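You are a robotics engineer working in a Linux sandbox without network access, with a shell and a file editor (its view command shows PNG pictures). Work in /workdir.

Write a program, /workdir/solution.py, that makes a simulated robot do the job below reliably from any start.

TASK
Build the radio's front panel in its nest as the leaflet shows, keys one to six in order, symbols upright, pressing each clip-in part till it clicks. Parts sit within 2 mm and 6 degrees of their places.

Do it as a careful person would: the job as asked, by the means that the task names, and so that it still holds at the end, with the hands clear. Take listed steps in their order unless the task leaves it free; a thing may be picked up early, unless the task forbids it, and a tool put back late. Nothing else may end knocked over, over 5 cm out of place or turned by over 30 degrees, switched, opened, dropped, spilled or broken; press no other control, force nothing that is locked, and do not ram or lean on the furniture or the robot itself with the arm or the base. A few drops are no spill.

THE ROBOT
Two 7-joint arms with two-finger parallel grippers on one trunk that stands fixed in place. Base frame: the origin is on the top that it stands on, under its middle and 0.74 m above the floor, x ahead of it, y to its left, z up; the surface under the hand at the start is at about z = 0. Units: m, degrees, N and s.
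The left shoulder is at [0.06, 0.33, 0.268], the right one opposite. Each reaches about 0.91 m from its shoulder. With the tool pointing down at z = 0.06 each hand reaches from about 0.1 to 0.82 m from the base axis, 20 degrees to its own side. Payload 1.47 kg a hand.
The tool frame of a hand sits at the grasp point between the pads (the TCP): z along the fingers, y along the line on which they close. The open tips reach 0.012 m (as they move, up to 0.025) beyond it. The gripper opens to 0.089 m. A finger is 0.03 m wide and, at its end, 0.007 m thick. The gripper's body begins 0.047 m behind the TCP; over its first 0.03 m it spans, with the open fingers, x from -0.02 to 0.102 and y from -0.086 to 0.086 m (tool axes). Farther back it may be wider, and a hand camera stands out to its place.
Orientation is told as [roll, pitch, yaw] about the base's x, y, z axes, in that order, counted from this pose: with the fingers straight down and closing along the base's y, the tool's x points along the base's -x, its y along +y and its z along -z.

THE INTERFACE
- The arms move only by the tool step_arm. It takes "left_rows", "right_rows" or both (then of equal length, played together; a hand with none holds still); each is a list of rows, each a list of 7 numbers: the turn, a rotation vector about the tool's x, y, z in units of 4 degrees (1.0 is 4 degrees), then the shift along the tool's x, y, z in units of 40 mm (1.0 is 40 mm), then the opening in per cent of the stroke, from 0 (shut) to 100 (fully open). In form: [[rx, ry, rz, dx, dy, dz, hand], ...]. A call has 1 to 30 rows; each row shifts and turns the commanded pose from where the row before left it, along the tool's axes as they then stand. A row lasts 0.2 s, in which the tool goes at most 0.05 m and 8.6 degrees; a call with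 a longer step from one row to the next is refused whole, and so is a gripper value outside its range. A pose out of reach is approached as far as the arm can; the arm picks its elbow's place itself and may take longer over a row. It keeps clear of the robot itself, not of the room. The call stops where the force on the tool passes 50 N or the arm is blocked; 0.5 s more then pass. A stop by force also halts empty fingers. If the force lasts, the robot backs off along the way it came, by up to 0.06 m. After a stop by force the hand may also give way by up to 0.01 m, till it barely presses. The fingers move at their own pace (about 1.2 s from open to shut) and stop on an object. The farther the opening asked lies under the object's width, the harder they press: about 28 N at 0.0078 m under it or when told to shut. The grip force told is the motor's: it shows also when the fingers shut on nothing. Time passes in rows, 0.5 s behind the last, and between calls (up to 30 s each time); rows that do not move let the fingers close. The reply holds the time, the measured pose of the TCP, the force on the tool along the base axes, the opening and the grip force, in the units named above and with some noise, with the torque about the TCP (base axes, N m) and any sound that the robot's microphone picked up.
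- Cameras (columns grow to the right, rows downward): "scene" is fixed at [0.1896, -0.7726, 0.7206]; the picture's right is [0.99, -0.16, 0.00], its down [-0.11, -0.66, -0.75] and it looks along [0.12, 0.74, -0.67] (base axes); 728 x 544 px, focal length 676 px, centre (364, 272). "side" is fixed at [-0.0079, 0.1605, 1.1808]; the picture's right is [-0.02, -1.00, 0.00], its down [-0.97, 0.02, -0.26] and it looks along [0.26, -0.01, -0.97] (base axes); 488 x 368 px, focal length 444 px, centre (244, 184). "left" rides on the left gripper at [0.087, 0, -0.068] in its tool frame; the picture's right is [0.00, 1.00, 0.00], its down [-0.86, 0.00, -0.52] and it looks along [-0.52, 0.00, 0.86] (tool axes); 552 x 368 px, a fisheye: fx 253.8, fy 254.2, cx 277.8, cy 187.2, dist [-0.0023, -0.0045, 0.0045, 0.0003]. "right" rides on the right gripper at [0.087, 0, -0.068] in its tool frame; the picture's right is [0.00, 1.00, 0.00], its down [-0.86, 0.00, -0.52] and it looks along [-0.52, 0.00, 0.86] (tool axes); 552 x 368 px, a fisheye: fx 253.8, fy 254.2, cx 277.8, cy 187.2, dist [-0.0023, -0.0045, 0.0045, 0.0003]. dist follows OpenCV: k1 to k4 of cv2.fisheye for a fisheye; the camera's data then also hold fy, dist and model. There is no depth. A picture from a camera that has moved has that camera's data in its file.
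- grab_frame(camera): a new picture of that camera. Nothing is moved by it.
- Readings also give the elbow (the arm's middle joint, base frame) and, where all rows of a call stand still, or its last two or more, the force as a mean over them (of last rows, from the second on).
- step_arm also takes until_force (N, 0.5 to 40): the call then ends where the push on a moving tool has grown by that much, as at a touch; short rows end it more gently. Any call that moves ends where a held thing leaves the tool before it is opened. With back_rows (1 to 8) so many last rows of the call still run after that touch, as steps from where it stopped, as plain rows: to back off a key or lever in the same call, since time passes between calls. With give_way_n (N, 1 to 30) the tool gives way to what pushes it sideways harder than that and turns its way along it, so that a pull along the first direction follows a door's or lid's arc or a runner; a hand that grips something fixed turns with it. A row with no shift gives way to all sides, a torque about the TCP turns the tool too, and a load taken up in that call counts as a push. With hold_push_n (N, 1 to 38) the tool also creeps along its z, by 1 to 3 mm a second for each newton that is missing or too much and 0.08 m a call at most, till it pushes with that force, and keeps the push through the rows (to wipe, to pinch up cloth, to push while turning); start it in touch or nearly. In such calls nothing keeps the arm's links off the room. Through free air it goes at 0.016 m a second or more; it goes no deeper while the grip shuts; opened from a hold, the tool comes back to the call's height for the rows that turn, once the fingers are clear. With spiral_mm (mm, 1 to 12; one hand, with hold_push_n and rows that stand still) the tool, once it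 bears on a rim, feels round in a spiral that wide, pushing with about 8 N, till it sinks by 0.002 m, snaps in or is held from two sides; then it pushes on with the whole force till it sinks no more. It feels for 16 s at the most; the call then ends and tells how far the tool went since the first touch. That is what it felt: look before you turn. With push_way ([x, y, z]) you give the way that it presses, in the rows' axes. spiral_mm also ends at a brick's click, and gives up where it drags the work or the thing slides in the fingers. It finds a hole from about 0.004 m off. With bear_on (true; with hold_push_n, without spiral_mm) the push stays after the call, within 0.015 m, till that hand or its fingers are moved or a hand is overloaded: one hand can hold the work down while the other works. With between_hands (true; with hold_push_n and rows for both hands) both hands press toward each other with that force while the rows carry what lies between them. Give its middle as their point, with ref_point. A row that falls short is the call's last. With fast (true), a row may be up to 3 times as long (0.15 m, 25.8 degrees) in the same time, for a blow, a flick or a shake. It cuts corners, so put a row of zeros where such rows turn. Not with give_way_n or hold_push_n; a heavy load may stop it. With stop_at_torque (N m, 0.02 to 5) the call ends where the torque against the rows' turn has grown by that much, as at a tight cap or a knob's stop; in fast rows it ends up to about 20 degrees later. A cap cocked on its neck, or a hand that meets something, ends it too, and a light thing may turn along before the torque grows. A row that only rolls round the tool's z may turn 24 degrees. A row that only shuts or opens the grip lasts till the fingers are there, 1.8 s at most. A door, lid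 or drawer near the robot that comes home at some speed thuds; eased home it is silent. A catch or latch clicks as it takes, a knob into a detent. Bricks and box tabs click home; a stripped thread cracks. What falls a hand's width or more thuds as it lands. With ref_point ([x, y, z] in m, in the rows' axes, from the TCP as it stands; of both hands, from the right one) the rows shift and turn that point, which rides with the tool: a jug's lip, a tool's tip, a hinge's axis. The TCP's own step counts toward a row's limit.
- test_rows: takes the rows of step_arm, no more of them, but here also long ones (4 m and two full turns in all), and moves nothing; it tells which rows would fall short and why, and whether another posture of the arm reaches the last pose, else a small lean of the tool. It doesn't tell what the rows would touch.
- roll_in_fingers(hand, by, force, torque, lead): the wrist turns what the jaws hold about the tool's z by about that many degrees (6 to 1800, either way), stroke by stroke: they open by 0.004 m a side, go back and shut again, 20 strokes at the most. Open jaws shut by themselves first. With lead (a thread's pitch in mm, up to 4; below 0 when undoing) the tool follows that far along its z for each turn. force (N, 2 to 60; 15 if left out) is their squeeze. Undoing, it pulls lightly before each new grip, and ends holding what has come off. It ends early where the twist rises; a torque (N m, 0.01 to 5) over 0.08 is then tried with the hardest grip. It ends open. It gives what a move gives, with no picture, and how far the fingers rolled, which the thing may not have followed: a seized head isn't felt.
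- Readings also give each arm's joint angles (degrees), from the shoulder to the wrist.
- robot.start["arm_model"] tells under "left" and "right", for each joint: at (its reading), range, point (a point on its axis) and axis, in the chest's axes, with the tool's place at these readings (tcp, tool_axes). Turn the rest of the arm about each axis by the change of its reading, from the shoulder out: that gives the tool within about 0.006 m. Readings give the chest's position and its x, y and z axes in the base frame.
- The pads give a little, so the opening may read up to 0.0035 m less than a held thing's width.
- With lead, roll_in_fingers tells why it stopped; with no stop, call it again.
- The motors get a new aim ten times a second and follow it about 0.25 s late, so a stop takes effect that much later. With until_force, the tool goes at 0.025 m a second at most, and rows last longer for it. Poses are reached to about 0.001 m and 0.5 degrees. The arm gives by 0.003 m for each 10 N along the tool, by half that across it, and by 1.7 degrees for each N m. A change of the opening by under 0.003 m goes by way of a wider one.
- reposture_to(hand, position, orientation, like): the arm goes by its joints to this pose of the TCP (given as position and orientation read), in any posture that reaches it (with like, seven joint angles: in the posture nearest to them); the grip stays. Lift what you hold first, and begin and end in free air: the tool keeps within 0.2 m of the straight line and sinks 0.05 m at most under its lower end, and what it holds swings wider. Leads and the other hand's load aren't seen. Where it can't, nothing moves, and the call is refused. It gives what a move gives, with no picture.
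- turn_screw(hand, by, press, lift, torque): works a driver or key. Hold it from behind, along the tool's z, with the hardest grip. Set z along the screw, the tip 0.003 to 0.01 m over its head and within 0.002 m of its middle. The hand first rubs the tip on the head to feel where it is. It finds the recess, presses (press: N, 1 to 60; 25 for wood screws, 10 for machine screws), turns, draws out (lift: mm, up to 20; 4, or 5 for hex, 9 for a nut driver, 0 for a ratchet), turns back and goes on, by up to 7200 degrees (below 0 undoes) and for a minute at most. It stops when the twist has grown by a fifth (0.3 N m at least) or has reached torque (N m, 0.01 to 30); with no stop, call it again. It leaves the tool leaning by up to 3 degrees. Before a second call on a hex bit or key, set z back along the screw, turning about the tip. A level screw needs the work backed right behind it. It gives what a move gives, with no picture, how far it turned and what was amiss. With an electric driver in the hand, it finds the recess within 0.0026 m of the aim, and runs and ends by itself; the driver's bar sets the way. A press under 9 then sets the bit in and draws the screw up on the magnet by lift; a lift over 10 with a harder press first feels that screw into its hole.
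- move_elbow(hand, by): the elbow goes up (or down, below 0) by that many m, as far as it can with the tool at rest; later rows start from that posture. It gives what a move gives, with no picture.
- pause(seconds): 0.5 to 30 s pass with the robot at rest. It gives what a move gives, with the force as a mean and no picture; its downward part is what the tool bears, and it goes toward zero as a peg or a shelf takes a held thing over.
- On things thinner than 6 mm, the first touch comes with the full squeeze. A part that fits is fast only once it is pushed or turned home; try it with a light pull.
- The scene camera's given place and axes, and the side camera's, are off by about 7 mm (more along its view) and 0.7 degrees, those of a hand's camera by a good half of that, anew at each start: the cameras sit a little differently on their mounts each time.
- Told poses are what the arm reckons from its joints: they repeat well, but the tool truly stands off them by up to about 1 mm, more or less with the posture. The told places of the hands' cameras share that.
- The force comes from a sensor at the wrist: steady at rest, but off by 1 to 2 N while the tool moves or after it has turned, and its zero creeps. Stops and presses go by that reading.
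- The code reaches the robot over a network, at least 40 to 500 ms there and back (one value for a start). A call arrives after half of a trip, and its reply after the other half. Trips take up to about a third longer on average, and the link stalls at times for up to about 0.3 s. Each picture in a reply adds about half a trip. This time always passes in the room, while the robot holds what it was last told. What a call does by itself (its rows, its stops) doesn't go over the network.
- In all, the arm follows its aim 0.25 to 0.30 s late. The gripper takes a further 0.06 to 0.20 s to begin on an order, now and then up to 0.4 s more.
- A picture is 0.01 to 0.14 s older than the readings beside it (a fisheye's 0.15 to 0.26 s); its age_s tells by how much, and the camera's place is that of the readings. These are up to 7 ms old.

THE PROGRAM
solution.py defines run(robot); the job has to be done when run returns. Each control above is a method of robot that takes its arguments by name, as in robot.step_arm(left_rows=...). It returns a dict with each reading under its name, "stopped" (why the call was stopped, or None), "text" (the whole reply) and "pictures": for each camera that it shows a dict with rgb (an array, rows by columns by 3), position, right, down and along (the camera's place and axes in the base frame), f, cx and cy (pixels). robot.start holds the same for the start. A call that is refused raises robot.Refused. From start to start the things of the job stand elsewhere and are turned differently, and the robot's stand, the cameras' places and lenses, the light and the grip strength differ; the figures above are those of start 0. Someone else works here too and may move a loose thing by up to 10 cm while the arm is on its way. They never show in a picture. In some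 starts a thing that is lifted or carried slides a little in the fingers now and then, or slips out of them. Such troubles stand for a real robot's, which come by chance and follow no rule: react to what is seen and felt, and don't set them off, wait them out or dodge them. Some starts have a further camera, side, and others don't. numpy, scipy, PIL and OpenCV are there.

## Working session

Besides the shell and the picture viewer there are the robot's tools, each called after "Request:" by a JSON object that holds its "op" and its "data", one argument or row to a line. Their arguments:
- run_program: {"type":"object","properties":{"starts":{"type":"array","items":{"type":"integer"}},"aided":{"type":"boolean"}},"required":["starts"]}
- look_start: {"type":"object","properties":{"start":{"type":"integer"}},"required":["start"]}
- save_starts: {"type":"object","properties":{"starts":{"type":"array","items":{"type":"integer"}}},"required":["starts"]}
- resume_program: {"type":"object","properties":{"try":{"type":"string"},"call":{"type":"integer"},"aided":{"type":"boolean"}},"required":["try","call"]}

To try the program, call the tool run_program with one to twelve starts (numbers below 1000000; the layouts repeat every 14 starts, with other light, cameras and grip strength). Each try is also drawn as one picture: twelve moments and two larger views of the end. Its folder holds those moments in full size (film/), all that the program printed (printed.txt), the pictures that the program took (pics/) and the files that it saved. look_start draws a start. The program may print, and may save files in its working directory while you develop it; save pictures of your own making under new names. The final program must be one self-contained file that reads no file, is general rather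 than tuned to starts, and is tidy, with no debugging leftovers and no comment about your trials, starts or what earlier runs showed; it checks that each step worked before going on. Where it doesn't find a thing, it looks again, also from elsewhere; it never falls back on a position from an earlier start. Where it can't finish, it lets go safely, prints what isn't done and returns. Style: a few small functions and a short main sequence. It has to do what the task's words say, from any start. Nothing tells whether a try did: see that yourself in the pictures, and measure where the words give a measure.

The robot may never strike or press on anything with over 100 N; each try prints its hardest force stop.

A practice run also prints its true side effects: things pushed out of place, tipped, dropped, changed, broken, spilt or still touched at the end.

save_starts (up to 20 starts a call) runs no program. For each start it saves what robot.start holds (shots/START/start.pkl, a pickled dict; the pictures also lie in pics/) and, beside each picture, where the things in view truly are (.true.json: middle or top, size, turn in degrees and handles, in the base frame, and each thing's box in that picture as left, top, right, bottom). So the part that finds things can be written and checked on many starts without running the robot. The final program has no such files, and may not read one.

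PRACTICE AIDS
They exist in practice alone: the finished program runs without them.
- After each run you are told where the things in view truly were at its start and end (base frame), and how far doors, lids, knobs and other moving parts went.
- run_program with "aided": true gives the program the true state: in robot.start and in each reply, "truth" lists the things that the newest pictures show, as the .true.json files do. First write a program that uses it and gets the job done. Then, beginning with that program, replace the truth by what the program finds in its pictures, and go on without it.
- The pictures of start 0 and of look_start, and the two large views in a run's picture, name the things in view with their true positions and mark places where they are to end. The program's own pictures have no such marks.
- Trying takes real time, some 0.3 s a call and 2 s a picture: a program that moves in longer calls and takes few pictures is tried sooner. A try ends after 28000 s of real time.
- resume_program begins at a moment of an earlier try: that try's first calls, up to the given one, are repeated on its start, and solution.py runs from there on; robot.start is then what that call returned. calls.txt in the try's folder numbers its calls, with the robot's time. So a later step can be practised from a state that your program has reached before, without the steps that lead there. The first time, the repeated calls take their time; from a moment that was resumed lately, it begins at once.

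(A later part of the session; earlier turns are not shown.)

```bash
cd /workdir && ls -la . src && cat src/a_geo.py src/b_shapes.py
```

```text
.:
total 3256
drwxr-xr-x  8 agent agent    4096 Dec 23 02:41 .
drwxr-xr-x 22 root  root     4096 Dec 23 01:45 ..
-rw-r--r--  1 agent agent    1543 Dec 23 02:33 an3.py
-rw-r--r--  1 agent agent     600 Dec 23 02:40 cal28.pkl
-rw-r--r--  1 agent agent    1483 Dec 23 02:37 dv.py
-rw-r--r--  1 agent agent    4656 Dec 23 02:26 exp2.py
-rw-r--r--  1 agent agent    2469 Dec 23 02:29 exp3.py
-rw-r--r--  1 agent agent    3895 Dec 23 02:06 exp_head.py
-rw-r--r--  1 agent agent 3145685 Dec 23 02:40 glyphs.pkl
-rw-r--r--  1 agent agent    1970 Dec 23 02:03 kin.py
-rw-r--r--  1 agent agent    1651 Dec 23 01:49 lib0.py
-rw-r--r--  1 agent agent     313 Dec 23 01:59 m1.py
-rw-r--r--  1 agent agent    3209 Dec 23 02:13 m10.py
-rw-r--r--  1 agent agent     564 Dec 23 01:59 m2.py
-rw-r--r--  1 agent agent    2218 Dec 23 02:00 m3.py
-rw-r--r--  1 agent agent    1885 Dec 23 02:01 m4.py
-rw-r--r--  1 agent agent    1203 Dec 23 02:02 m5.py
-rw-r--r--  1 agent agent    2411 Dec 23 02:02 m6.py
-rw-r--r--  1 agent agent     703 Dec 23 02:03 m7.py
-rw-r--r--  1 agent agent    1473 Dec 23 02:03 m8.py
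-rw-r--r--  1 agent agent    1478 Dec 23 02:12 m9.py
-rw-r--r--  1 agent agent    3760 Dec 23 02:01 nestpar.pkl
-rw-r--r--  1 agent agent    4047 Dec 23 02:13 par28b.pkl
-rw-r--r--  1 agent agent    4098 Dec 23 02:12 par28cam.pkl
-rw-r--r--  1 agent agent    4098 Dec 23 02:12 par28tool.pkl
drwxr-xr-x  2 agent agent    4096 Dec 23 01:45 pics
drwxr-xr-x 14 agent agent    4096 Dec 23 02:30 runs
drwxr-xr-x 26 agent agent    4096 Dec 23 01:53 shots
-rw-r--r--  1 agent agent   10043 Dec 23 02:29 solution.py
drwxr-xr-x  2 agent agent    4096 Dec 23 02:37 src
drwxr-xr-x  3 agent agent    4096 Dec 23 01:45 start0
-rw-r--r--  1 agent agent    1990 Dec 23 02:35 t1.py
-rw-r--r--  1 agent agent     852 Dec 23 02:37 t2.py
-rw-r--r--  1 agent agent     947 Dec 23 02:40 t3.py
-rw-r--r--  1 agent agent    1792 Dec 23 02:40 t4.py
-rw-r--r--  1 agent agent     929 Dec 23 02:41 t5.py
-rw-r--r--  1 agent agent     760 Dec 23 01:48 tr.py
-rw-r--r--  1 agent agent    2395 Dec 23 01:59 ut.py
drwxr-xr-x  2 agent agent    4096 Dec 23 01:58 v
-rw-r--r--  1 agent agent    8816 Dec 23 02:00 vis.py

src:
total 40
drwxr-xr-x 2 agent agent  4096 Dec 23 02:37 .
drwxr-xr-x 8 agent agent  4096 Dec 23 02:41 ..
-rw-r--r-- 1 agent agent  2018 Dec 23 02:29 a_geo.py
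-rw-r--r-- 1 agent agent  7652 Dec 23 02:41 b_shapes.py
-rw-r--r-- 1 agent agent 10539 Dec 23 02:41 c_vision.py
-rw-r--r-- 1 agent agent  5556 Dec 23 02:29 d_kin.py
"""Builds the radio's front panel in its nest, part by part, in the leaflet's order.

A part's own frame has its origin in the middle of its underside, x to the right and y up as its
symbol is read.  Shapes are given in mm; poses are 4 x 4 matrices in m in the base frame.
"""
import itertools
from dataclasses import dataclass

import cv2
import numpy as np
from numpy.linalg import inv, norm
from scipy.sparse.csgraph import dijkstra
from scipy.spatial.distance import cdist
from scipy.spatial.transform import Rotation

MM = 1e-3
DOWN = np.diag([-1.0, 1.0, -1.0, 1.0])  # the tool's axes with the fingers straight down
STROKE = 0.0888


# ---------------------------------------------------------------- geometry

def twist(v):
    """The pose with the shift v[:3] and the rotation vector v[3:]."""
    T = np.eye(4)
    T[:3, :3] = cv2.Rodrigues(np.array(v[3:], float))[0]
    T[:3, 3] = v[:3]
    return T


def pose(x=0.0, y=0.0, z=0.0, yaw=0.0):
    return twist([x, y, z, 0, 0, np.radians(yaw)])


def turn(roll=0.0, pitch=0.0):
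    return twist([0, 0, 0, np.radians(roll), np.radians(pitch), 0])


def apply(T, points):
    return np.asarray(points) @ T[:3, :3].T + T[:3, 3]


def rotvec(T):
    return Rotation.from_matrix(T[..., :3, :3]).as_rotvec()


def heading(v):
    return np.degrees(np.arctan2(v[..., 1], v[..., 0]))


def wrap(angle):
    return (angle + 180) % 360 - 180


def grid(*axes):
    return np.array(list(itertools.product(*axes)), float)


def fingertip(gap):
    """How far the fingertips reach beyond the TCP at this opening."""
    return np.interp(gap, [0, 0.012, 0.025, 0.0359, 0.0489, 0.0667, STROKE],
                     [0.024, 0.025, 0.025, 0.0242, 0.0229, 0.0192, 0.0121])


def box_distance(box, points):
    """Signed distance of points from a box, given as (pose of the middle of its underside, size)."""
    T, size = box
    d = abs(apply(inv(T), points) - [0, 0, size[2] / 2]) - np.array(size) / 2
    return norm(np.maximum(d, 0), axis=-1) + np.minimum(d.max(-1), 0)


# ---------------------------------------------------------------- shapes

BENCH = np.float32([85, 120, 155])
WHITE, GREY, BLACK, BEIGE = (185, 182, 172), (120, 118, 112), (30, 30, 33), (150, 143, 130)
RED, BLUE, NAVY, ORANGE, GREEN = (160, 35, 35), (30, 55, 130), (45, 52, 95), (210, 110, 50), (35, 85, 45)
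ANY = (np.nan,) * 3  # a colour that can't be relied on


def rect(width, depth, x=0, y=0):
    return np.array([[-1, -1], [1, -1], [1, 1], [-1, 1]]) * [width / 2, depth / 2] + [x, y]


def disc(diameter, x=0, y=0):
    angles = np.arange(32) * np.pi / 16
    return np.c_[np.cos(angles), np.sin(angles)] * diameter / 2 + [x, y]


class Prism:
    """An upright block with a convex outline and convex holes.  A shape is a list of these."""

    def __init__(self, outline, low, high, top, side=None, holes=()):
        self.loops = [loop * MM for loop in (outline, *holes)]
        self.z = np.array([low, high]) * MM
        self.top, self.side = top, side or top
        points, ways = [], []
        for loop in self.loops:
            lower, upper = (np.c_[loop, np.full(len(loop), z)] for z in self.z)
            lines = list(zip(upper, np.roll(upper, 1, 0)))
            if high - low > 0.3:
                lines += [*zip(lower, np.roll(lower, 1, 0)), *zip(lower, upper)]
            for a, b in lines:
                count = int(norm(b - a) / (1.5 * MM)) + 1
                points.append(np.linspace(a, b, 2 * count + 1)[1::2])
                ways.append(np.tile((b - a) / norm(b - a), (count, 1)))
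        self.edges = np.stack([np.vstack(points), np.vstack(ways)], 1)

    def cast(self, eye, rays):
        """How far each ray goes till it meets the block, and whether it meets its top."""
        def span(loop):
            normals = (np.roll(loop, -1, 0) - loop)[:, ::-1] * [1, -1]
            rate = normals @ rays[:, :2].T + 1e-15
            t = np.sum(normals * (loop - eye[:2]), 1, keepdims=True) / rate
            return np.where(rate < 0, t, -99).max(0), np.where(rate > 0, t, 99).min(0)

        to_bottom, to_top = (self.z[:, None] - eye[2]) / (rays[:, 2] + 1e-15)
        enter, leave = span(self.loops[0])
        enter, leave = np.maximum(enter, np.minimum(to_bottom, to_top)), np.minimum(leave, np.maximum(to_bottom, to_top))
        for hole in self.loops[1:]:
            a, b = span(hole)
            enter = np.where((a < enter) & (enter < b), b, enter)
        return np.where((enter < leave) & (enter > 0), enter, np.inf), enter == to_top


def trace(scene, eye, rays):
    """The distance and the colour that each ray meets in a list of (shape, pose)."""
    depth, colour = np.full(len(rays), np.inf), np.tile(BENCH, (len(rays), 1))
    for shape, T in scene:
        local = apply(inv(T), eye), rays @ T[:3, :3]
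        for prism in shape:
            distance, on_top = prism.cast(*local)
            nearer = distance < depth
            depth[nearer] = distance[nearer]
            colour[nearer] = np.where(on_top[nearer, None], prism.top, prism.side)
    return depth, colour


def finger_shape(gap):
    y, z = gap / 2 / MM, fingertip(gap) / MM
    return [Prism(rect(width + 3, thick + 2, 0, side * (y + thick / 2)), z - far, z - near + 1, ANY)
            for side in (-1, 1) for width, thick, near, far in ((30, 7, 0, 45), (32, 15, 13, 45), (40, 90, 33, 100))
            ] + [Prism(rect(70, 130), -100, -47, ANY)]


def key_shape(width, depth, colour):
    return [Prism(rect(width, depth), 0, 18, colour), Prism(rect(width - 1.8, depth - 1.8), 18, 19, colour)]


KEY_SEATS = [(22 * i - 55, -46) for i in range(6)]
SHAFTS = [(-96, -32), (96, -32)]
NEST = [Prism(rect(274, 163), 0, 11.3, BEIGE, ANY), Prism(rect(242, 131), 19, 20.4, GREEN),
        Prism(rect(243, 132), 11.3, 28.6, BLACK, holes=[rect(235, 124.6)]),
        Prism(rect(131.3, 19.3, 0, -46), 20.4, 26.2, WHITE, GREY, [rect(17.3, 15.3, *at) for at in KEY_SEATS]),
        *(Prism(rect(w + 4, d + 4, x, y), 20.4, top, WHITE, GREY, [rect(w, d, x, y)])
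          for w, d, x, y, top in ((101, 45, 0, 16, 27.6), (29.3, 17.3, -92, 20, 26.2), (23.3, 17.3, 92, 20, 26.2))),
        *(Prism(rect(16, 26, *at), 0, 26, ANY) for at in grid((-129, 129), (-50, 50))),
        *(Prism(rect(width, width, *at), 0, top, ANY) for at in SHAFTS for width, top in ((15, 39), (7, 52)))]
GUIDE = [Prism(rect(100, 44), 0, 4, WHITE, GREY)]
DISPLAY = [Prism(rect(100, 44), 0, 13.4, WHITE, GREY), Prism(rect(98.6, 42.6), 13.4, 14, WHITE),
           Prism(rect(94.3, 33.2, 0, 2.1), 14, 14.05, NAVY), Prism(rect(40, 4.4, 0, -18), 14, 14.05, ORANGE)]
NUMBER_KEY, POWER_KEY, EJECT_KEY = key_shape(16, 14, BLACK), key_shape(28, 16, RED), key_shape(22, 16, BLUE)
BEZEL = [Prism(rect(243, 132), 0, 5.5, BLACK, holes=[
             rect(101.6, 45.7, 0, 16), rect(127.8, 15.7, 0, -46), rect(29.6, 17.6, -92, 20), rect(23.6, 17.6, 92, 20),
             *(disc(16.5, *at) for at in SHAFTS)]),
         Prism(rect(80, 12, 0, -22), 5.5, 17, BLACK), Prism(rect(141, 15, 0, 53), 5.5, 10, BLACK, holes=[rect(137, 11, 0, 53)])]
TRIM = [Prism(rect(136, 10), 0, 12, WHITE, ANY), Prism(rect(126, 2.6), 12, 12.05, BLACK)]
RING = [Prism(disc(41), 0, 8, WHITE, ANY, [disc(35)]), Prism(disc(40), 0, 2.2, WHITE, ANY, [disc(16.7)])]
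KNOB = [Prism(disc(31), 0, 18, BLACK), Prism(disc(29), 18, 19, BLACK), Prism(disc(25), 19, 19.05, WHITE, holes=[disc(21.5)])]
LEAFLET = [Prism(rect(420, 100, 0, 50), -0.1, 0, BEIGE), Prism(rect(420, 210, 0, 205), -0.1, 0, ANY)]
LEAFLET_LEAN = turn(roll=60)

# The keys' symbols as pen strokes: x, y, x, y ... in tenths of a mm.
DIGITS = [[[-23, 22, 2, 35, 2, -34], [-21, -34, 23, -34]],
          [[-21, 23, -13, 33, 0, 36, 15, 32, 21, 20, 14, 5, -12, -16, -22, -33, 22, -33]],
          [[-21, 24, -12, 34, 0, 36, 15, 32, 20, 21, 13, 7, -4, 1, 14, -4, 22, -18, 15, -32, 0, -36, -14, -32, -22, -22]],
          [[11, -35, 11, 35, 6, 35, -27, -17, 25, -17]],
          [[17, 35, -19, 35, -21, 3, 2, 9, 17, 3, 23, -13, 16, -29, -1, -35, -14, -32, -22, -23]],
          [[18, 27, 2, 36, -14, 29, -21, 8, -21, -14, -13, -31, 1, -36, 16, -30, 22, -14, 16, 2, 2, 8, -19, -2]]]
POWER = [disc(76, 0, -4)[np.arange(33) % 32], [0, 0, 0, 53]]
EJECT = [[-34, -2, 34, -2, 0, 39, -34, -2, 10, 14, 0, 22], [-40, -32, 40, -32, 40, -39, -40, -39]]


@dataclass(eq=False)
class Part:
    name: str
    shape: list
    size: tuple          # mm
    seat: tuple          # where its underside ends, in the nest's frame, mm
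    hold: float          # height of the fingertips over its underside, mm
    entry: float         # height over the seat from which it can meet what it fits, mm
    turns: tuple = (0,)  # the ways round that it may sit
    symbol: list = None
    clips: bool = True


ANY_WAY = tuple(range(0, 360, 20))
PARTS = [Part("light guide", GUIDE, (100, 44, 4), (0, 16, 20.4), 1.1, 10, (0, 180), clips=False),
         Part("display", DISPLAY, (100, 44, 14), (0, 16, 24.4), 5.5, 6),
         *(Part(f"key {i + 1}", NUMBER_KEY, (16, 14, 19), (*at, 20.4), 9, 9, symbol=DIGITS[i])
           for i, at in enumerate(KEY_SEATS)),
         Part("power key", POWER_KEY, (28, 16, 19), (-92, 20, 20.4), 9, 9, symbol=POWER),
         Part("eject key", EJECT_KEY, (22, 16, 19), (92, 20, 20.4), 9, 9, symbol=EJECT),
         Part("bezel", BEZEL, (243, 132, 17), (0, 0, 28.4), 7.5, 14),
         Part("slot trim", TRIM, (136, 10, 12), (0, 53, 34.2), 6.5, 8, (0, 180)),
         *(Part(f"{side} ring", RING, (41, 41, 8), (*at, 34), 1.5, 8, ANY_WAY, clips=False)
           for side, at in zip(("left", "right"), SHAFTS)),
         *(Part(f"{side} knob", KNOB, (31, 31, 19), (*at, 38.5), 7, 15, ANY_WAY)
           for side, at in zip(("left", "right"), SHAFTS))]
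```

```bash
cd /workdir && cat src/c_vision.py src/d_kin.py
```

```text
# ---------------------------------------------------------------- pictures

CAMERA = np.array([[0, -0.8557, -0.5175, 0.0865], [1, 0, 0, 0], [0, -0.5175, 0.8557, -0.068], [0, 0, 0, 1]])


def ramp(x, low, high):
    return np.clip((x - low) / (high - low), 0, 1)


def tints(rgb):
    """How much lighter, bluer and greener than the bench a colour is."""
    r, g, b = np.moveaxis(np.log((np.maximum(rgb, 0) + 12) / (BENCH + 12)), -1, 0)
    return (r + g + b) / 3, b - r, g - (r + b) / 2


def features(rgb):
    """Per pixel: not bench, light or dark, red or blue, green.  All are zero on the bench."""
    light, blue, green = tints(rgb)
    unlike = ramp(norm([blue, 2 * green, 0.6 * (light - np.clip(light, -0.35, 0))], axis=0), 0.17, 0.37)
    kinds = [np.ones_like(light), 0.9 * ramp(light, -0.6, 0.1) - 0.45,
             ramp(-blue, 0.8, 1.3) - ramp(blue, -0.1, 0.3), ramp(green, 0.1, 0.3)]
    return np.float32(np.stack(kinds, -1) * unlike[..., None])


def balanced(rgb):
    """The picture with its colour cast and shading taken out, so that the bench has its own colour."""
    soft = cv2.GaussianBlur(rgb, (0, 0), 1.5)
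    colour = BENCH
    for blue_limit, green_limit in ((0.3, 0.12), (0.2, 0.07)):
        light, blue, green = tints(soft * BENCH / colour)
        bench = (abs(blue) < blue_limit) & (abs(green) < green_limit) & (light > -0.6)
        if bench.any():
            colour = np.median(soft[bench], 0)
    sums = np.dstack([soft * bench[..., None], bench])
    sums = cv2.blur(cv2.blur(sums, (55, 55)), (55, 55))
    return rgb * BENCH * (sums[..., 3:] + 0.03) / (sums[..., :3] + 0.03 * colour)


def sample(image, pixels, how=cv2.INTER_LINEAR):
    return cv2.remap(image, np.float32(pixels), None, how)


class View:
    """A picture from a hand's camera, and where it was taken."""

    def __init__(self, picture, tool, mount, gap):
        self.rgb = balanced(np.float32(picture["rgb"]))
        self.features = features(cv2.GaussianBlur(self.rgb, (0, 0), 0.6))
        self.focal = np.array([picture["f"], picture["fy"]])
        self.centre = np.array([picture["cx"], picture["cy"]]) - 0.4
        self.bend = np.r_[picture["dist"][::-1], 1]
        self.tool, self.mount = tool, mount
        self.hand = [(finger_shape(gap), tool)]

    @property
    def camera(self):
        return self.tool @ self.mount

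    @property
    def eye(self):
        return self.camera[:3, 3]

    def lens(self, points):
        """Pixels of points given in the camera's frame."""
        radius = norm(points[..., :2], axis=-1, keepdims=True) + 1e-12
        angle = np.arctan2(radius, points[..., 2:])
        return self.centre + self.focal * points[..., :2] / radius * angle * np.polyval(self.bend, angle ** 2)

    def project(self, points):
        return self.lens(apply(inv(self.camera), points))

    def rays(self, pixels):
        """Directions of pixels in the camera's frame."""
        flat = (pixels - self.centre) / self.focal
        angle = radius = norm(flat, axis=-1, keepdims=True) + 1e-12
        for _ in range(4):
            angle = radius / np.polyval(self.bend, angle ** 2)
        return np.concatenate([flat / radius * np.sin(angle), np.cos(angle)], -1)

    def inside(self, pixels):
        size = np.array(self.rgb.shape[1::-1])
        return ((pixels > 4) & (pixels < size - 5)).all(-1) & (norm(pixels - self.centre, axis=-1) < 0.475 * size[0])

    def sees(self, points, scene=()):
        """Which points are in the picture, and not behind the hand or a thing of the scene."""
        seen = self.inside(self.project(points))
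        seen[seen] = trace([*self.hand, *scene], self.eye, points[seen] - self.eye)[0] > 1
        return seen

    def edges(self, shape, T, reach, scene=()):
        """Where the edges of a shape, at T in the camera's frame, are found within reach pixels."""
        points, ways = np.vstack([prism.edges for prism in shape]).swapaxes(0, 1)
        shown = self.inside(self.lens(apply(T, points)))
        points, ways = points[shown], ways[shown]
        pixels = self.lens(apply(T, points))
        across = (self.lens(apply(T, points + 1e-5 * ways)) - pixels)[:, ::-1] * [-1, 1]
        across /= norm(across, axis=1, keepdims=True) + 1e-12
        beside = pixels[:, None] + np.c_[[-1.5, -0.03, 0.03, 1.5]] * across[:, None]
        scene = [(shape, T)] + [(s, inv(self.camera) @ place) for s, place in (*self.hand, *scene)]
        depth, colour = trace(scene, np.zeros(3), self.rays(beside.reshape(-1, 2)))
        jumps = np.diff(colour.reshape(-1, 4, 3), axis=1)
        sizes = norm(jumps, axis=2)
        plain = (sizes[:, 1] > 25) & (sizes[:, 0] + sizes[:, 2] < 1)
        plain &= depth.reshape(-1, 4)[:, 1:3].min(1) > norm(apply(T, points), axis=1) - 0.5 * MM
        points, pixels, across = points[plain], pixels[plain], across[plain]
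        offset, strength = self.steepest(pixels, across, jumps[plain, 1] / sizes[plain, 1:2], reach)
        return points, pixels + offset[:, None] * across, across, ramp(strength, 3, 20)

    def steepest(self, pixels, across, contrast, reach):
        """Where, on a short line through each pixel, the colour changes fastest in the expected way."""
        if not len(pixels):
            return np.zeros(0), np.zeros(0)
        steps = np.arange(-reach - 0.5, reach + 0.51, 0.25)
        colours = sample(self.rgb, pixels[:, None] + steps[:, None] * across[:, None], cv2.INTER_CUBIC)
        profile = np.einsum("nsc,nc->ns", colours, contrast)
        slope = profile[:, 4:] - profile[:, :-4]
        best = slope[:, 1:-1].argmax(1) + 1
        before, peak, after = (slope[np.arange(len(best)), best + k] for k in (-1, 0, 1))
        offset = steps[best + 2] + 0.125 * np.clip((before - after) / (before - 2 * peak + after - 1e-6), -1, 1)
        bleed = 0.25 * np.sign(contrast.sum(1))  # light bleeds into the darker side
        return offset + bleed, np.where(peak >= np.maximum(before, after), peak, 0)


def fit_edges(views, shape, place, spread, reaches, scene=()):
    """The numbers x, each about as large as its spread, that lay the shape's edges on those seen.

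    place(x) gives the shape's pose in each view's camera frame.  The share of edges found is returned too.
    """
    def misfit(x):
        return np.concatenate([np.sum((view.lens(apply(T, points)) - pixels) * across, 1)
                               for view, T, (points, pixels, across, _) in zip(views, place(x * spread), found)])

    x, unit = np.zeros(len(spread)), np.eye(len(spread))
    for reach in reaches:
        found = [view.edges(shape, T, reach, scene) for view, T in zip(views, place(x * spread))]
        strength = np.concatenate([edges[3] for edges in found])
        before = error = misfit(x)
        J = np.transpose([misfit(x + 1e-3 * e) - before for e in unit]) / 1e-3
        for power in (1, 1, 2, 2, 2, 2):
            weight = 4 * strength / (1 + (4 * error / reach) ** 2) ** power
            step = -np.linalg.solve(J.T @ (J * weight[:, None]) + unit, J.T @ (weight * before) + x)
            error = before + J @ step
        x = x + step
    return x * spread, np.sum((abs(error) < 0.8) & (strength > 0)) / (len(error) + 3)


def refine(views, shape, T, spread, reaches=(5, 3, 2, 1.5), scene=()):
    """The pose near T whose edges fit the views.  spread: mm and degrees along and about the shape's axes."""
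    x, share = fit_edges(views, shape, lambda x: [inv(view.camera) @ T @ twist(x) for view in views],
                         np.r_[np.multiply(spread[:3], MM), np.radians(spread[3:])], reaches, scene)
    return T @ twist(x), share


def patch(frame, half, cell):
    """A square of points in the frame's x-y plane, as rows (y) by columns (x)."""
    steps = cell * np.arange(-round(half / cell), round(half / cell) + 1)
    return apply(frame, np.stack(np.meshgrid(steps, steps, [0]), -1)[:, :, 0])


def extent(shape):
    return max(norm(prism.edges[:, 0], axis=1).max() for prism in shape)


def likeness(seen, known, shape, T, points, eye):
    """How well, from 0 to 1, each cell's surroundings look like the shape as it shows on the points from eye."""
    depth, colour = trace([(shape, T)], eye, (points - eye).reshape(-1, 3))
    drawn = features(colour.reshape(points.shape))
    counts = cv2.dilate(np.float32(depth < np.inf).reshape(points.shape[:2]), np.ones((7, 7))) * ~np.isnan(drawn[..., 0])
    drawn = np.nan_to_num(drawn)
    power = np.sum(drawn ** 2, -1)

    def correlate(image, template):
        pad = len(template) // 2
        return cv2.matchTemplate(np.pad(np.float32(image), ((pad, pad), (pad, pad), (0, 0))), template, cv2.TM_CCORR)

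    seen = seen * known[..., None]
    both = correlate(np.dstack([np.sum(seen ** 2, -1), known]), np.dstack([counts, 0.8 * power]))
    return 2 * correlate(seen, drawn) / (both + 0.2 * power.sum())


def match(view, shape, poses, middle, radius, cell, scene=()):
    """The best fit, within radius of middle, of the shape in any of the poses (given about x = y = 0)."""
    half = 1.15 * extent(shape) + 5 * cell
    points, small = patch(pose(*middle), radius + half, cell), patch(pose(*middle), half, cell)
    seen, known = sample(view.features, view.project(points)), view.sees(points, scene)
    scores = np.array([likeness(seen, known, shape, pose(*middle[:2]) @ T, small, view.eye) for T in poses])
    scores *= norm(points - middle, axis=-1) < radius
    best, row, column = np.unravel_index(scores.argmax(), scores.shape)
    return pose(*points[row, column, :2]) @ poses[best], scores.max()


def read_symbol(view, T, parts):
    """Guesses, best first, of which key stands at T: how well its symbol fits, the key and its pose."""
    def detail(image):
        return image - cv2.GaussianBlur(image, (0, 0), 9)

    guesses = []
    for yaw in (0, 90, 180, 270):
        top = patch(T @ pose(z=0.019, yaw=yaw), 0.0075, 0.0001)
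        seen = detail(cv2.GaussianBlur(sample(view.rgb, view.project(top), cv2.INTER_CUBIC).mean(-1), (0, 0), 2))
        for part in parts:
            drawn = np.zeros((151, 151), np.float32)
            cv2.polylines(drawn, [np.int32(np.reshape(stroke, (-1, 2)) + 75.5) for stroke in part.symbol], False, 1, 15)
            scores = cv2.matchTemplate(seen[10:-10, 10:-10], detail(cv2.GaussianBlur(drawn, (0, 0), 5))[28:-28, 28:-28], cv2.TM_CCOEFF_NORMED)
            _, score, _, at = cv2.minMaxLoc(scores)
            guesses.append((score, part, T @ pose(yaw=yaw) @ pose(*np.subtract(at, 18) * 0.0001)))
    return sorted(guesses, key=lambda guess: -guess[0])


# ---------------------------------------------------------------- the robot's body

# Balls that cover the left arm in the SQUARE posture: link, place from the shoulder, radius.
SQUARE = np.array([0.0, 0, 0, 90, 0, 90, 0])
ARM_BALLS = np.array([
    (1, 0, -40, 0, 52), (1, 0, -75, 0, 55), (1, 0, -80, 60, 48), (1, 0, -70, 120, 50), (1, 0, -10, 125, 50),
    (1, 0, 0, 180, 48), (2, 0, 25, 215, 48), (2, 15, 75, 250, 46), (2, 52, 85, 293, 50), (3, 52, 30, 293, 48),
    (3, 60, -10, 300, 50), (3, 100, 0, 345, 48), (3, 150, 0, 370, 46), (4, 205, 0, 370, 44),
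    (4, 255, 10, 370, 42), (4, 300, 45, 370, 34), (4, 345, 65, 370, 36), (4, 395, 55, 370, 45),
    (5, 395, 0, 370, 48), (5, 435, 0, 370, 48), (5, 471, 0, 365, 48), (5, 471, 0, 320, 42), (5, 471, 0, 280, 42)])
HAND_BALLS = [(0, 0, -120, 40), (0, 0, -90, 38), (0, 25, -70, 30), (0, -25, -70, 30), (-38, 0, -100, 27),
              (93, 0, -81, 22), (65, 0, -108, 14)]
TRUNK_BALLS = ([(0, 0, z, 52) for z in (5, 35)] + [(x, 0, 100, 36) for x in range(-85, 51, 27)]
               + [(-8 - 7.2 * i, 0, 110 + 33 * i, 28) for i in range(20)])


def hand_balls(gap):
    """Balls that cover a hand, in the tool frame."""
    y, z = gap / 2 / MM, fingertip(gap) / MM
    finger = [(x, y + 3.5, z - 4, 4) for x in (-12, -6, 0, 6, 12)]
    finger += [(x, y + 7, z - up, 8) for x in (-9, 0, 9) for up in (20, 33)]
    finger += [(0, y + 20, z - 52, 20), (0, 0.8 * y + 30, z - 72, 22)]
    return np.vstack([HAND_BALLS, finger, np.multiply(finger, [1, -1, 1, 1])]) * MM


def ball_gaps(moving, fixed):
    """For each set of moving balls, its least distance from the fixed ones."""
    gaps = (cdist(moving[..., :3].reshape(-1, 3), fixed[:, :3]) - fixed[:, 3]).min(1)
    return (gaps.reshape(moving.shape[:2]) - moving[..., 3]).min(1)


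class Chain:
    """The kinematics of one arm.  The methods take many postures (rows of joint angles) at once."""

    def __init__(self, start, side):
        model = start["arm_model"][side]
        chest, self.tool = pose(*start["chest position"]), pose(*model["tcp"])
        chest[:3, :3], self.tool[:3, :3] = np.transpose(start["chest axes"]), np.transpose(model["tool_axes"])
        self.tool = chest @ self.tool
        self.at, self.range = np.array(model["at"]), np.array(model["range"])
        self.point = apply(chest, model["point"])
        self.axis = model["axis"] @ chest[:3, :3].T / norm(model["axis"], axis=1, keepdims=True)
        self.shoulder, self.outward = self.point[0], np.sign(self.point[0, 1])
        centres = self.shoulder + ARM_BALLS[:, 1:4] * [1, self.outward, 1] * MM
        self.centres = self.carry(inv(self.frames(SQUARE))[:, ARM_BALLS[:, 0]], centres)[0]
        self.column = np.array([(*self.shoulder[:2], z, 0.052 if z else 0.065)
                                for z in np.linspace(0, self.shoulder[2], 11)])

    @staticmethod
    def carry(frames, points):
        return (frames[..., :3, :3] @ points[..., None])[..., 0] + frames[..., :3, 3]

    def frames(self, q):
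        """How each link has moved from the posture that the model was given in."""
        angles = np.radians(np.atleast_2d(q) - self.at)[..., None, None]
        K = np.cross(np.eye(3), self.axis[:, None])
        F = np.tile(np.eye(4), (len(angles), 7, 1, 1))
        F[..., :3, :3] += np.sin(angles) * K + (1 - np.cos(angles)) * (K @ K)
        F[..., :3, 3] = self.point - self.carry(F, self.point)
        for i in range(1, 7):
            F[:, i] = F[:, i - 1] @ F[:, i]
        return F

    def poses(self, q):
        return self.frames(q)[:, 6] @ self.tool

    def balls(self, q, hand):
        """Balls (x, y, z, radius) that cover the arm, followed by those of the hand."""
        F = self.frames(q)
        centres = np.hstack([self.carry(F[:, ARM_BALLS[:, 0]], self.centres),
                             self.carry(F[:, 6:] @ self.tool, hand[:, :3])])
        return np.dstack([centres, np.tile(np.r_[ARM_BALLS[:, 4] * MM, hand[:, 3]], (len(F), 1))])

    def guess(self, targets, swivel=0):
        """Postures with the elbow up that face the targets, the upper arm turned by swivel."""
        facing, sign = heading(targets[:, :3, 3] - self.shoulder), np.sign(self.axis[0, 2])
        q = np.tile([0.0, 0, 0, 110, 0, 70, 0], (len(targets), 1))
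        q[:, 0], q[:, 2] = sign * facing - swivel, swivel
        q[:, 6] = -sign * wrap(heading(targets[:, :3, 1]) + 90 - facing)
        return q

    def solve(self, targets, q):
        """The postures near q that reach the targets, and which of them do so within the joints' ranges."""
        q = np.array(np.broadcast_to(q, (len(targets), 7)))
        todo = np.arange(len(q))
        for _ in range(30):
            F = self.frames(q[todo])
            now = F[:, 6] @ self.tool
            error = np.c_[targets[todo, :3, 3] - now[:, :3, 3], 0.2 * rotvec(targets[todo] @ inv(now))]
            axes = (F[..., :3, :3] @ self.axis[..., None])[..., 0]
            Jt = np.dstack([np.cross(axes, now[:, None, :3, 3] - self.carry(F, self.point)), 0.2 * axes])
            step = np.degrees(Jt @ np.linalg.solve(Jt.swapaxes(1, 2) @ Jt + 1e-4 * np.eye(6), error[..., None]))[..., 0]
            q[todo] += step * 25 / np.maximum(abs(step).max(1, keepdims=True), 25)
            todo = todo[norm(error, axis=1) > 3e-4]
            if not len(todo):
                break
        middle = self.range.mean(1)
        q = wrap(q - middle) + middle
        reached = (abs(q - middle) < np.ptp(self.range, axis=1) / 2 - 5).all(1)
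        reached[todo] = False
        return q, reached
```

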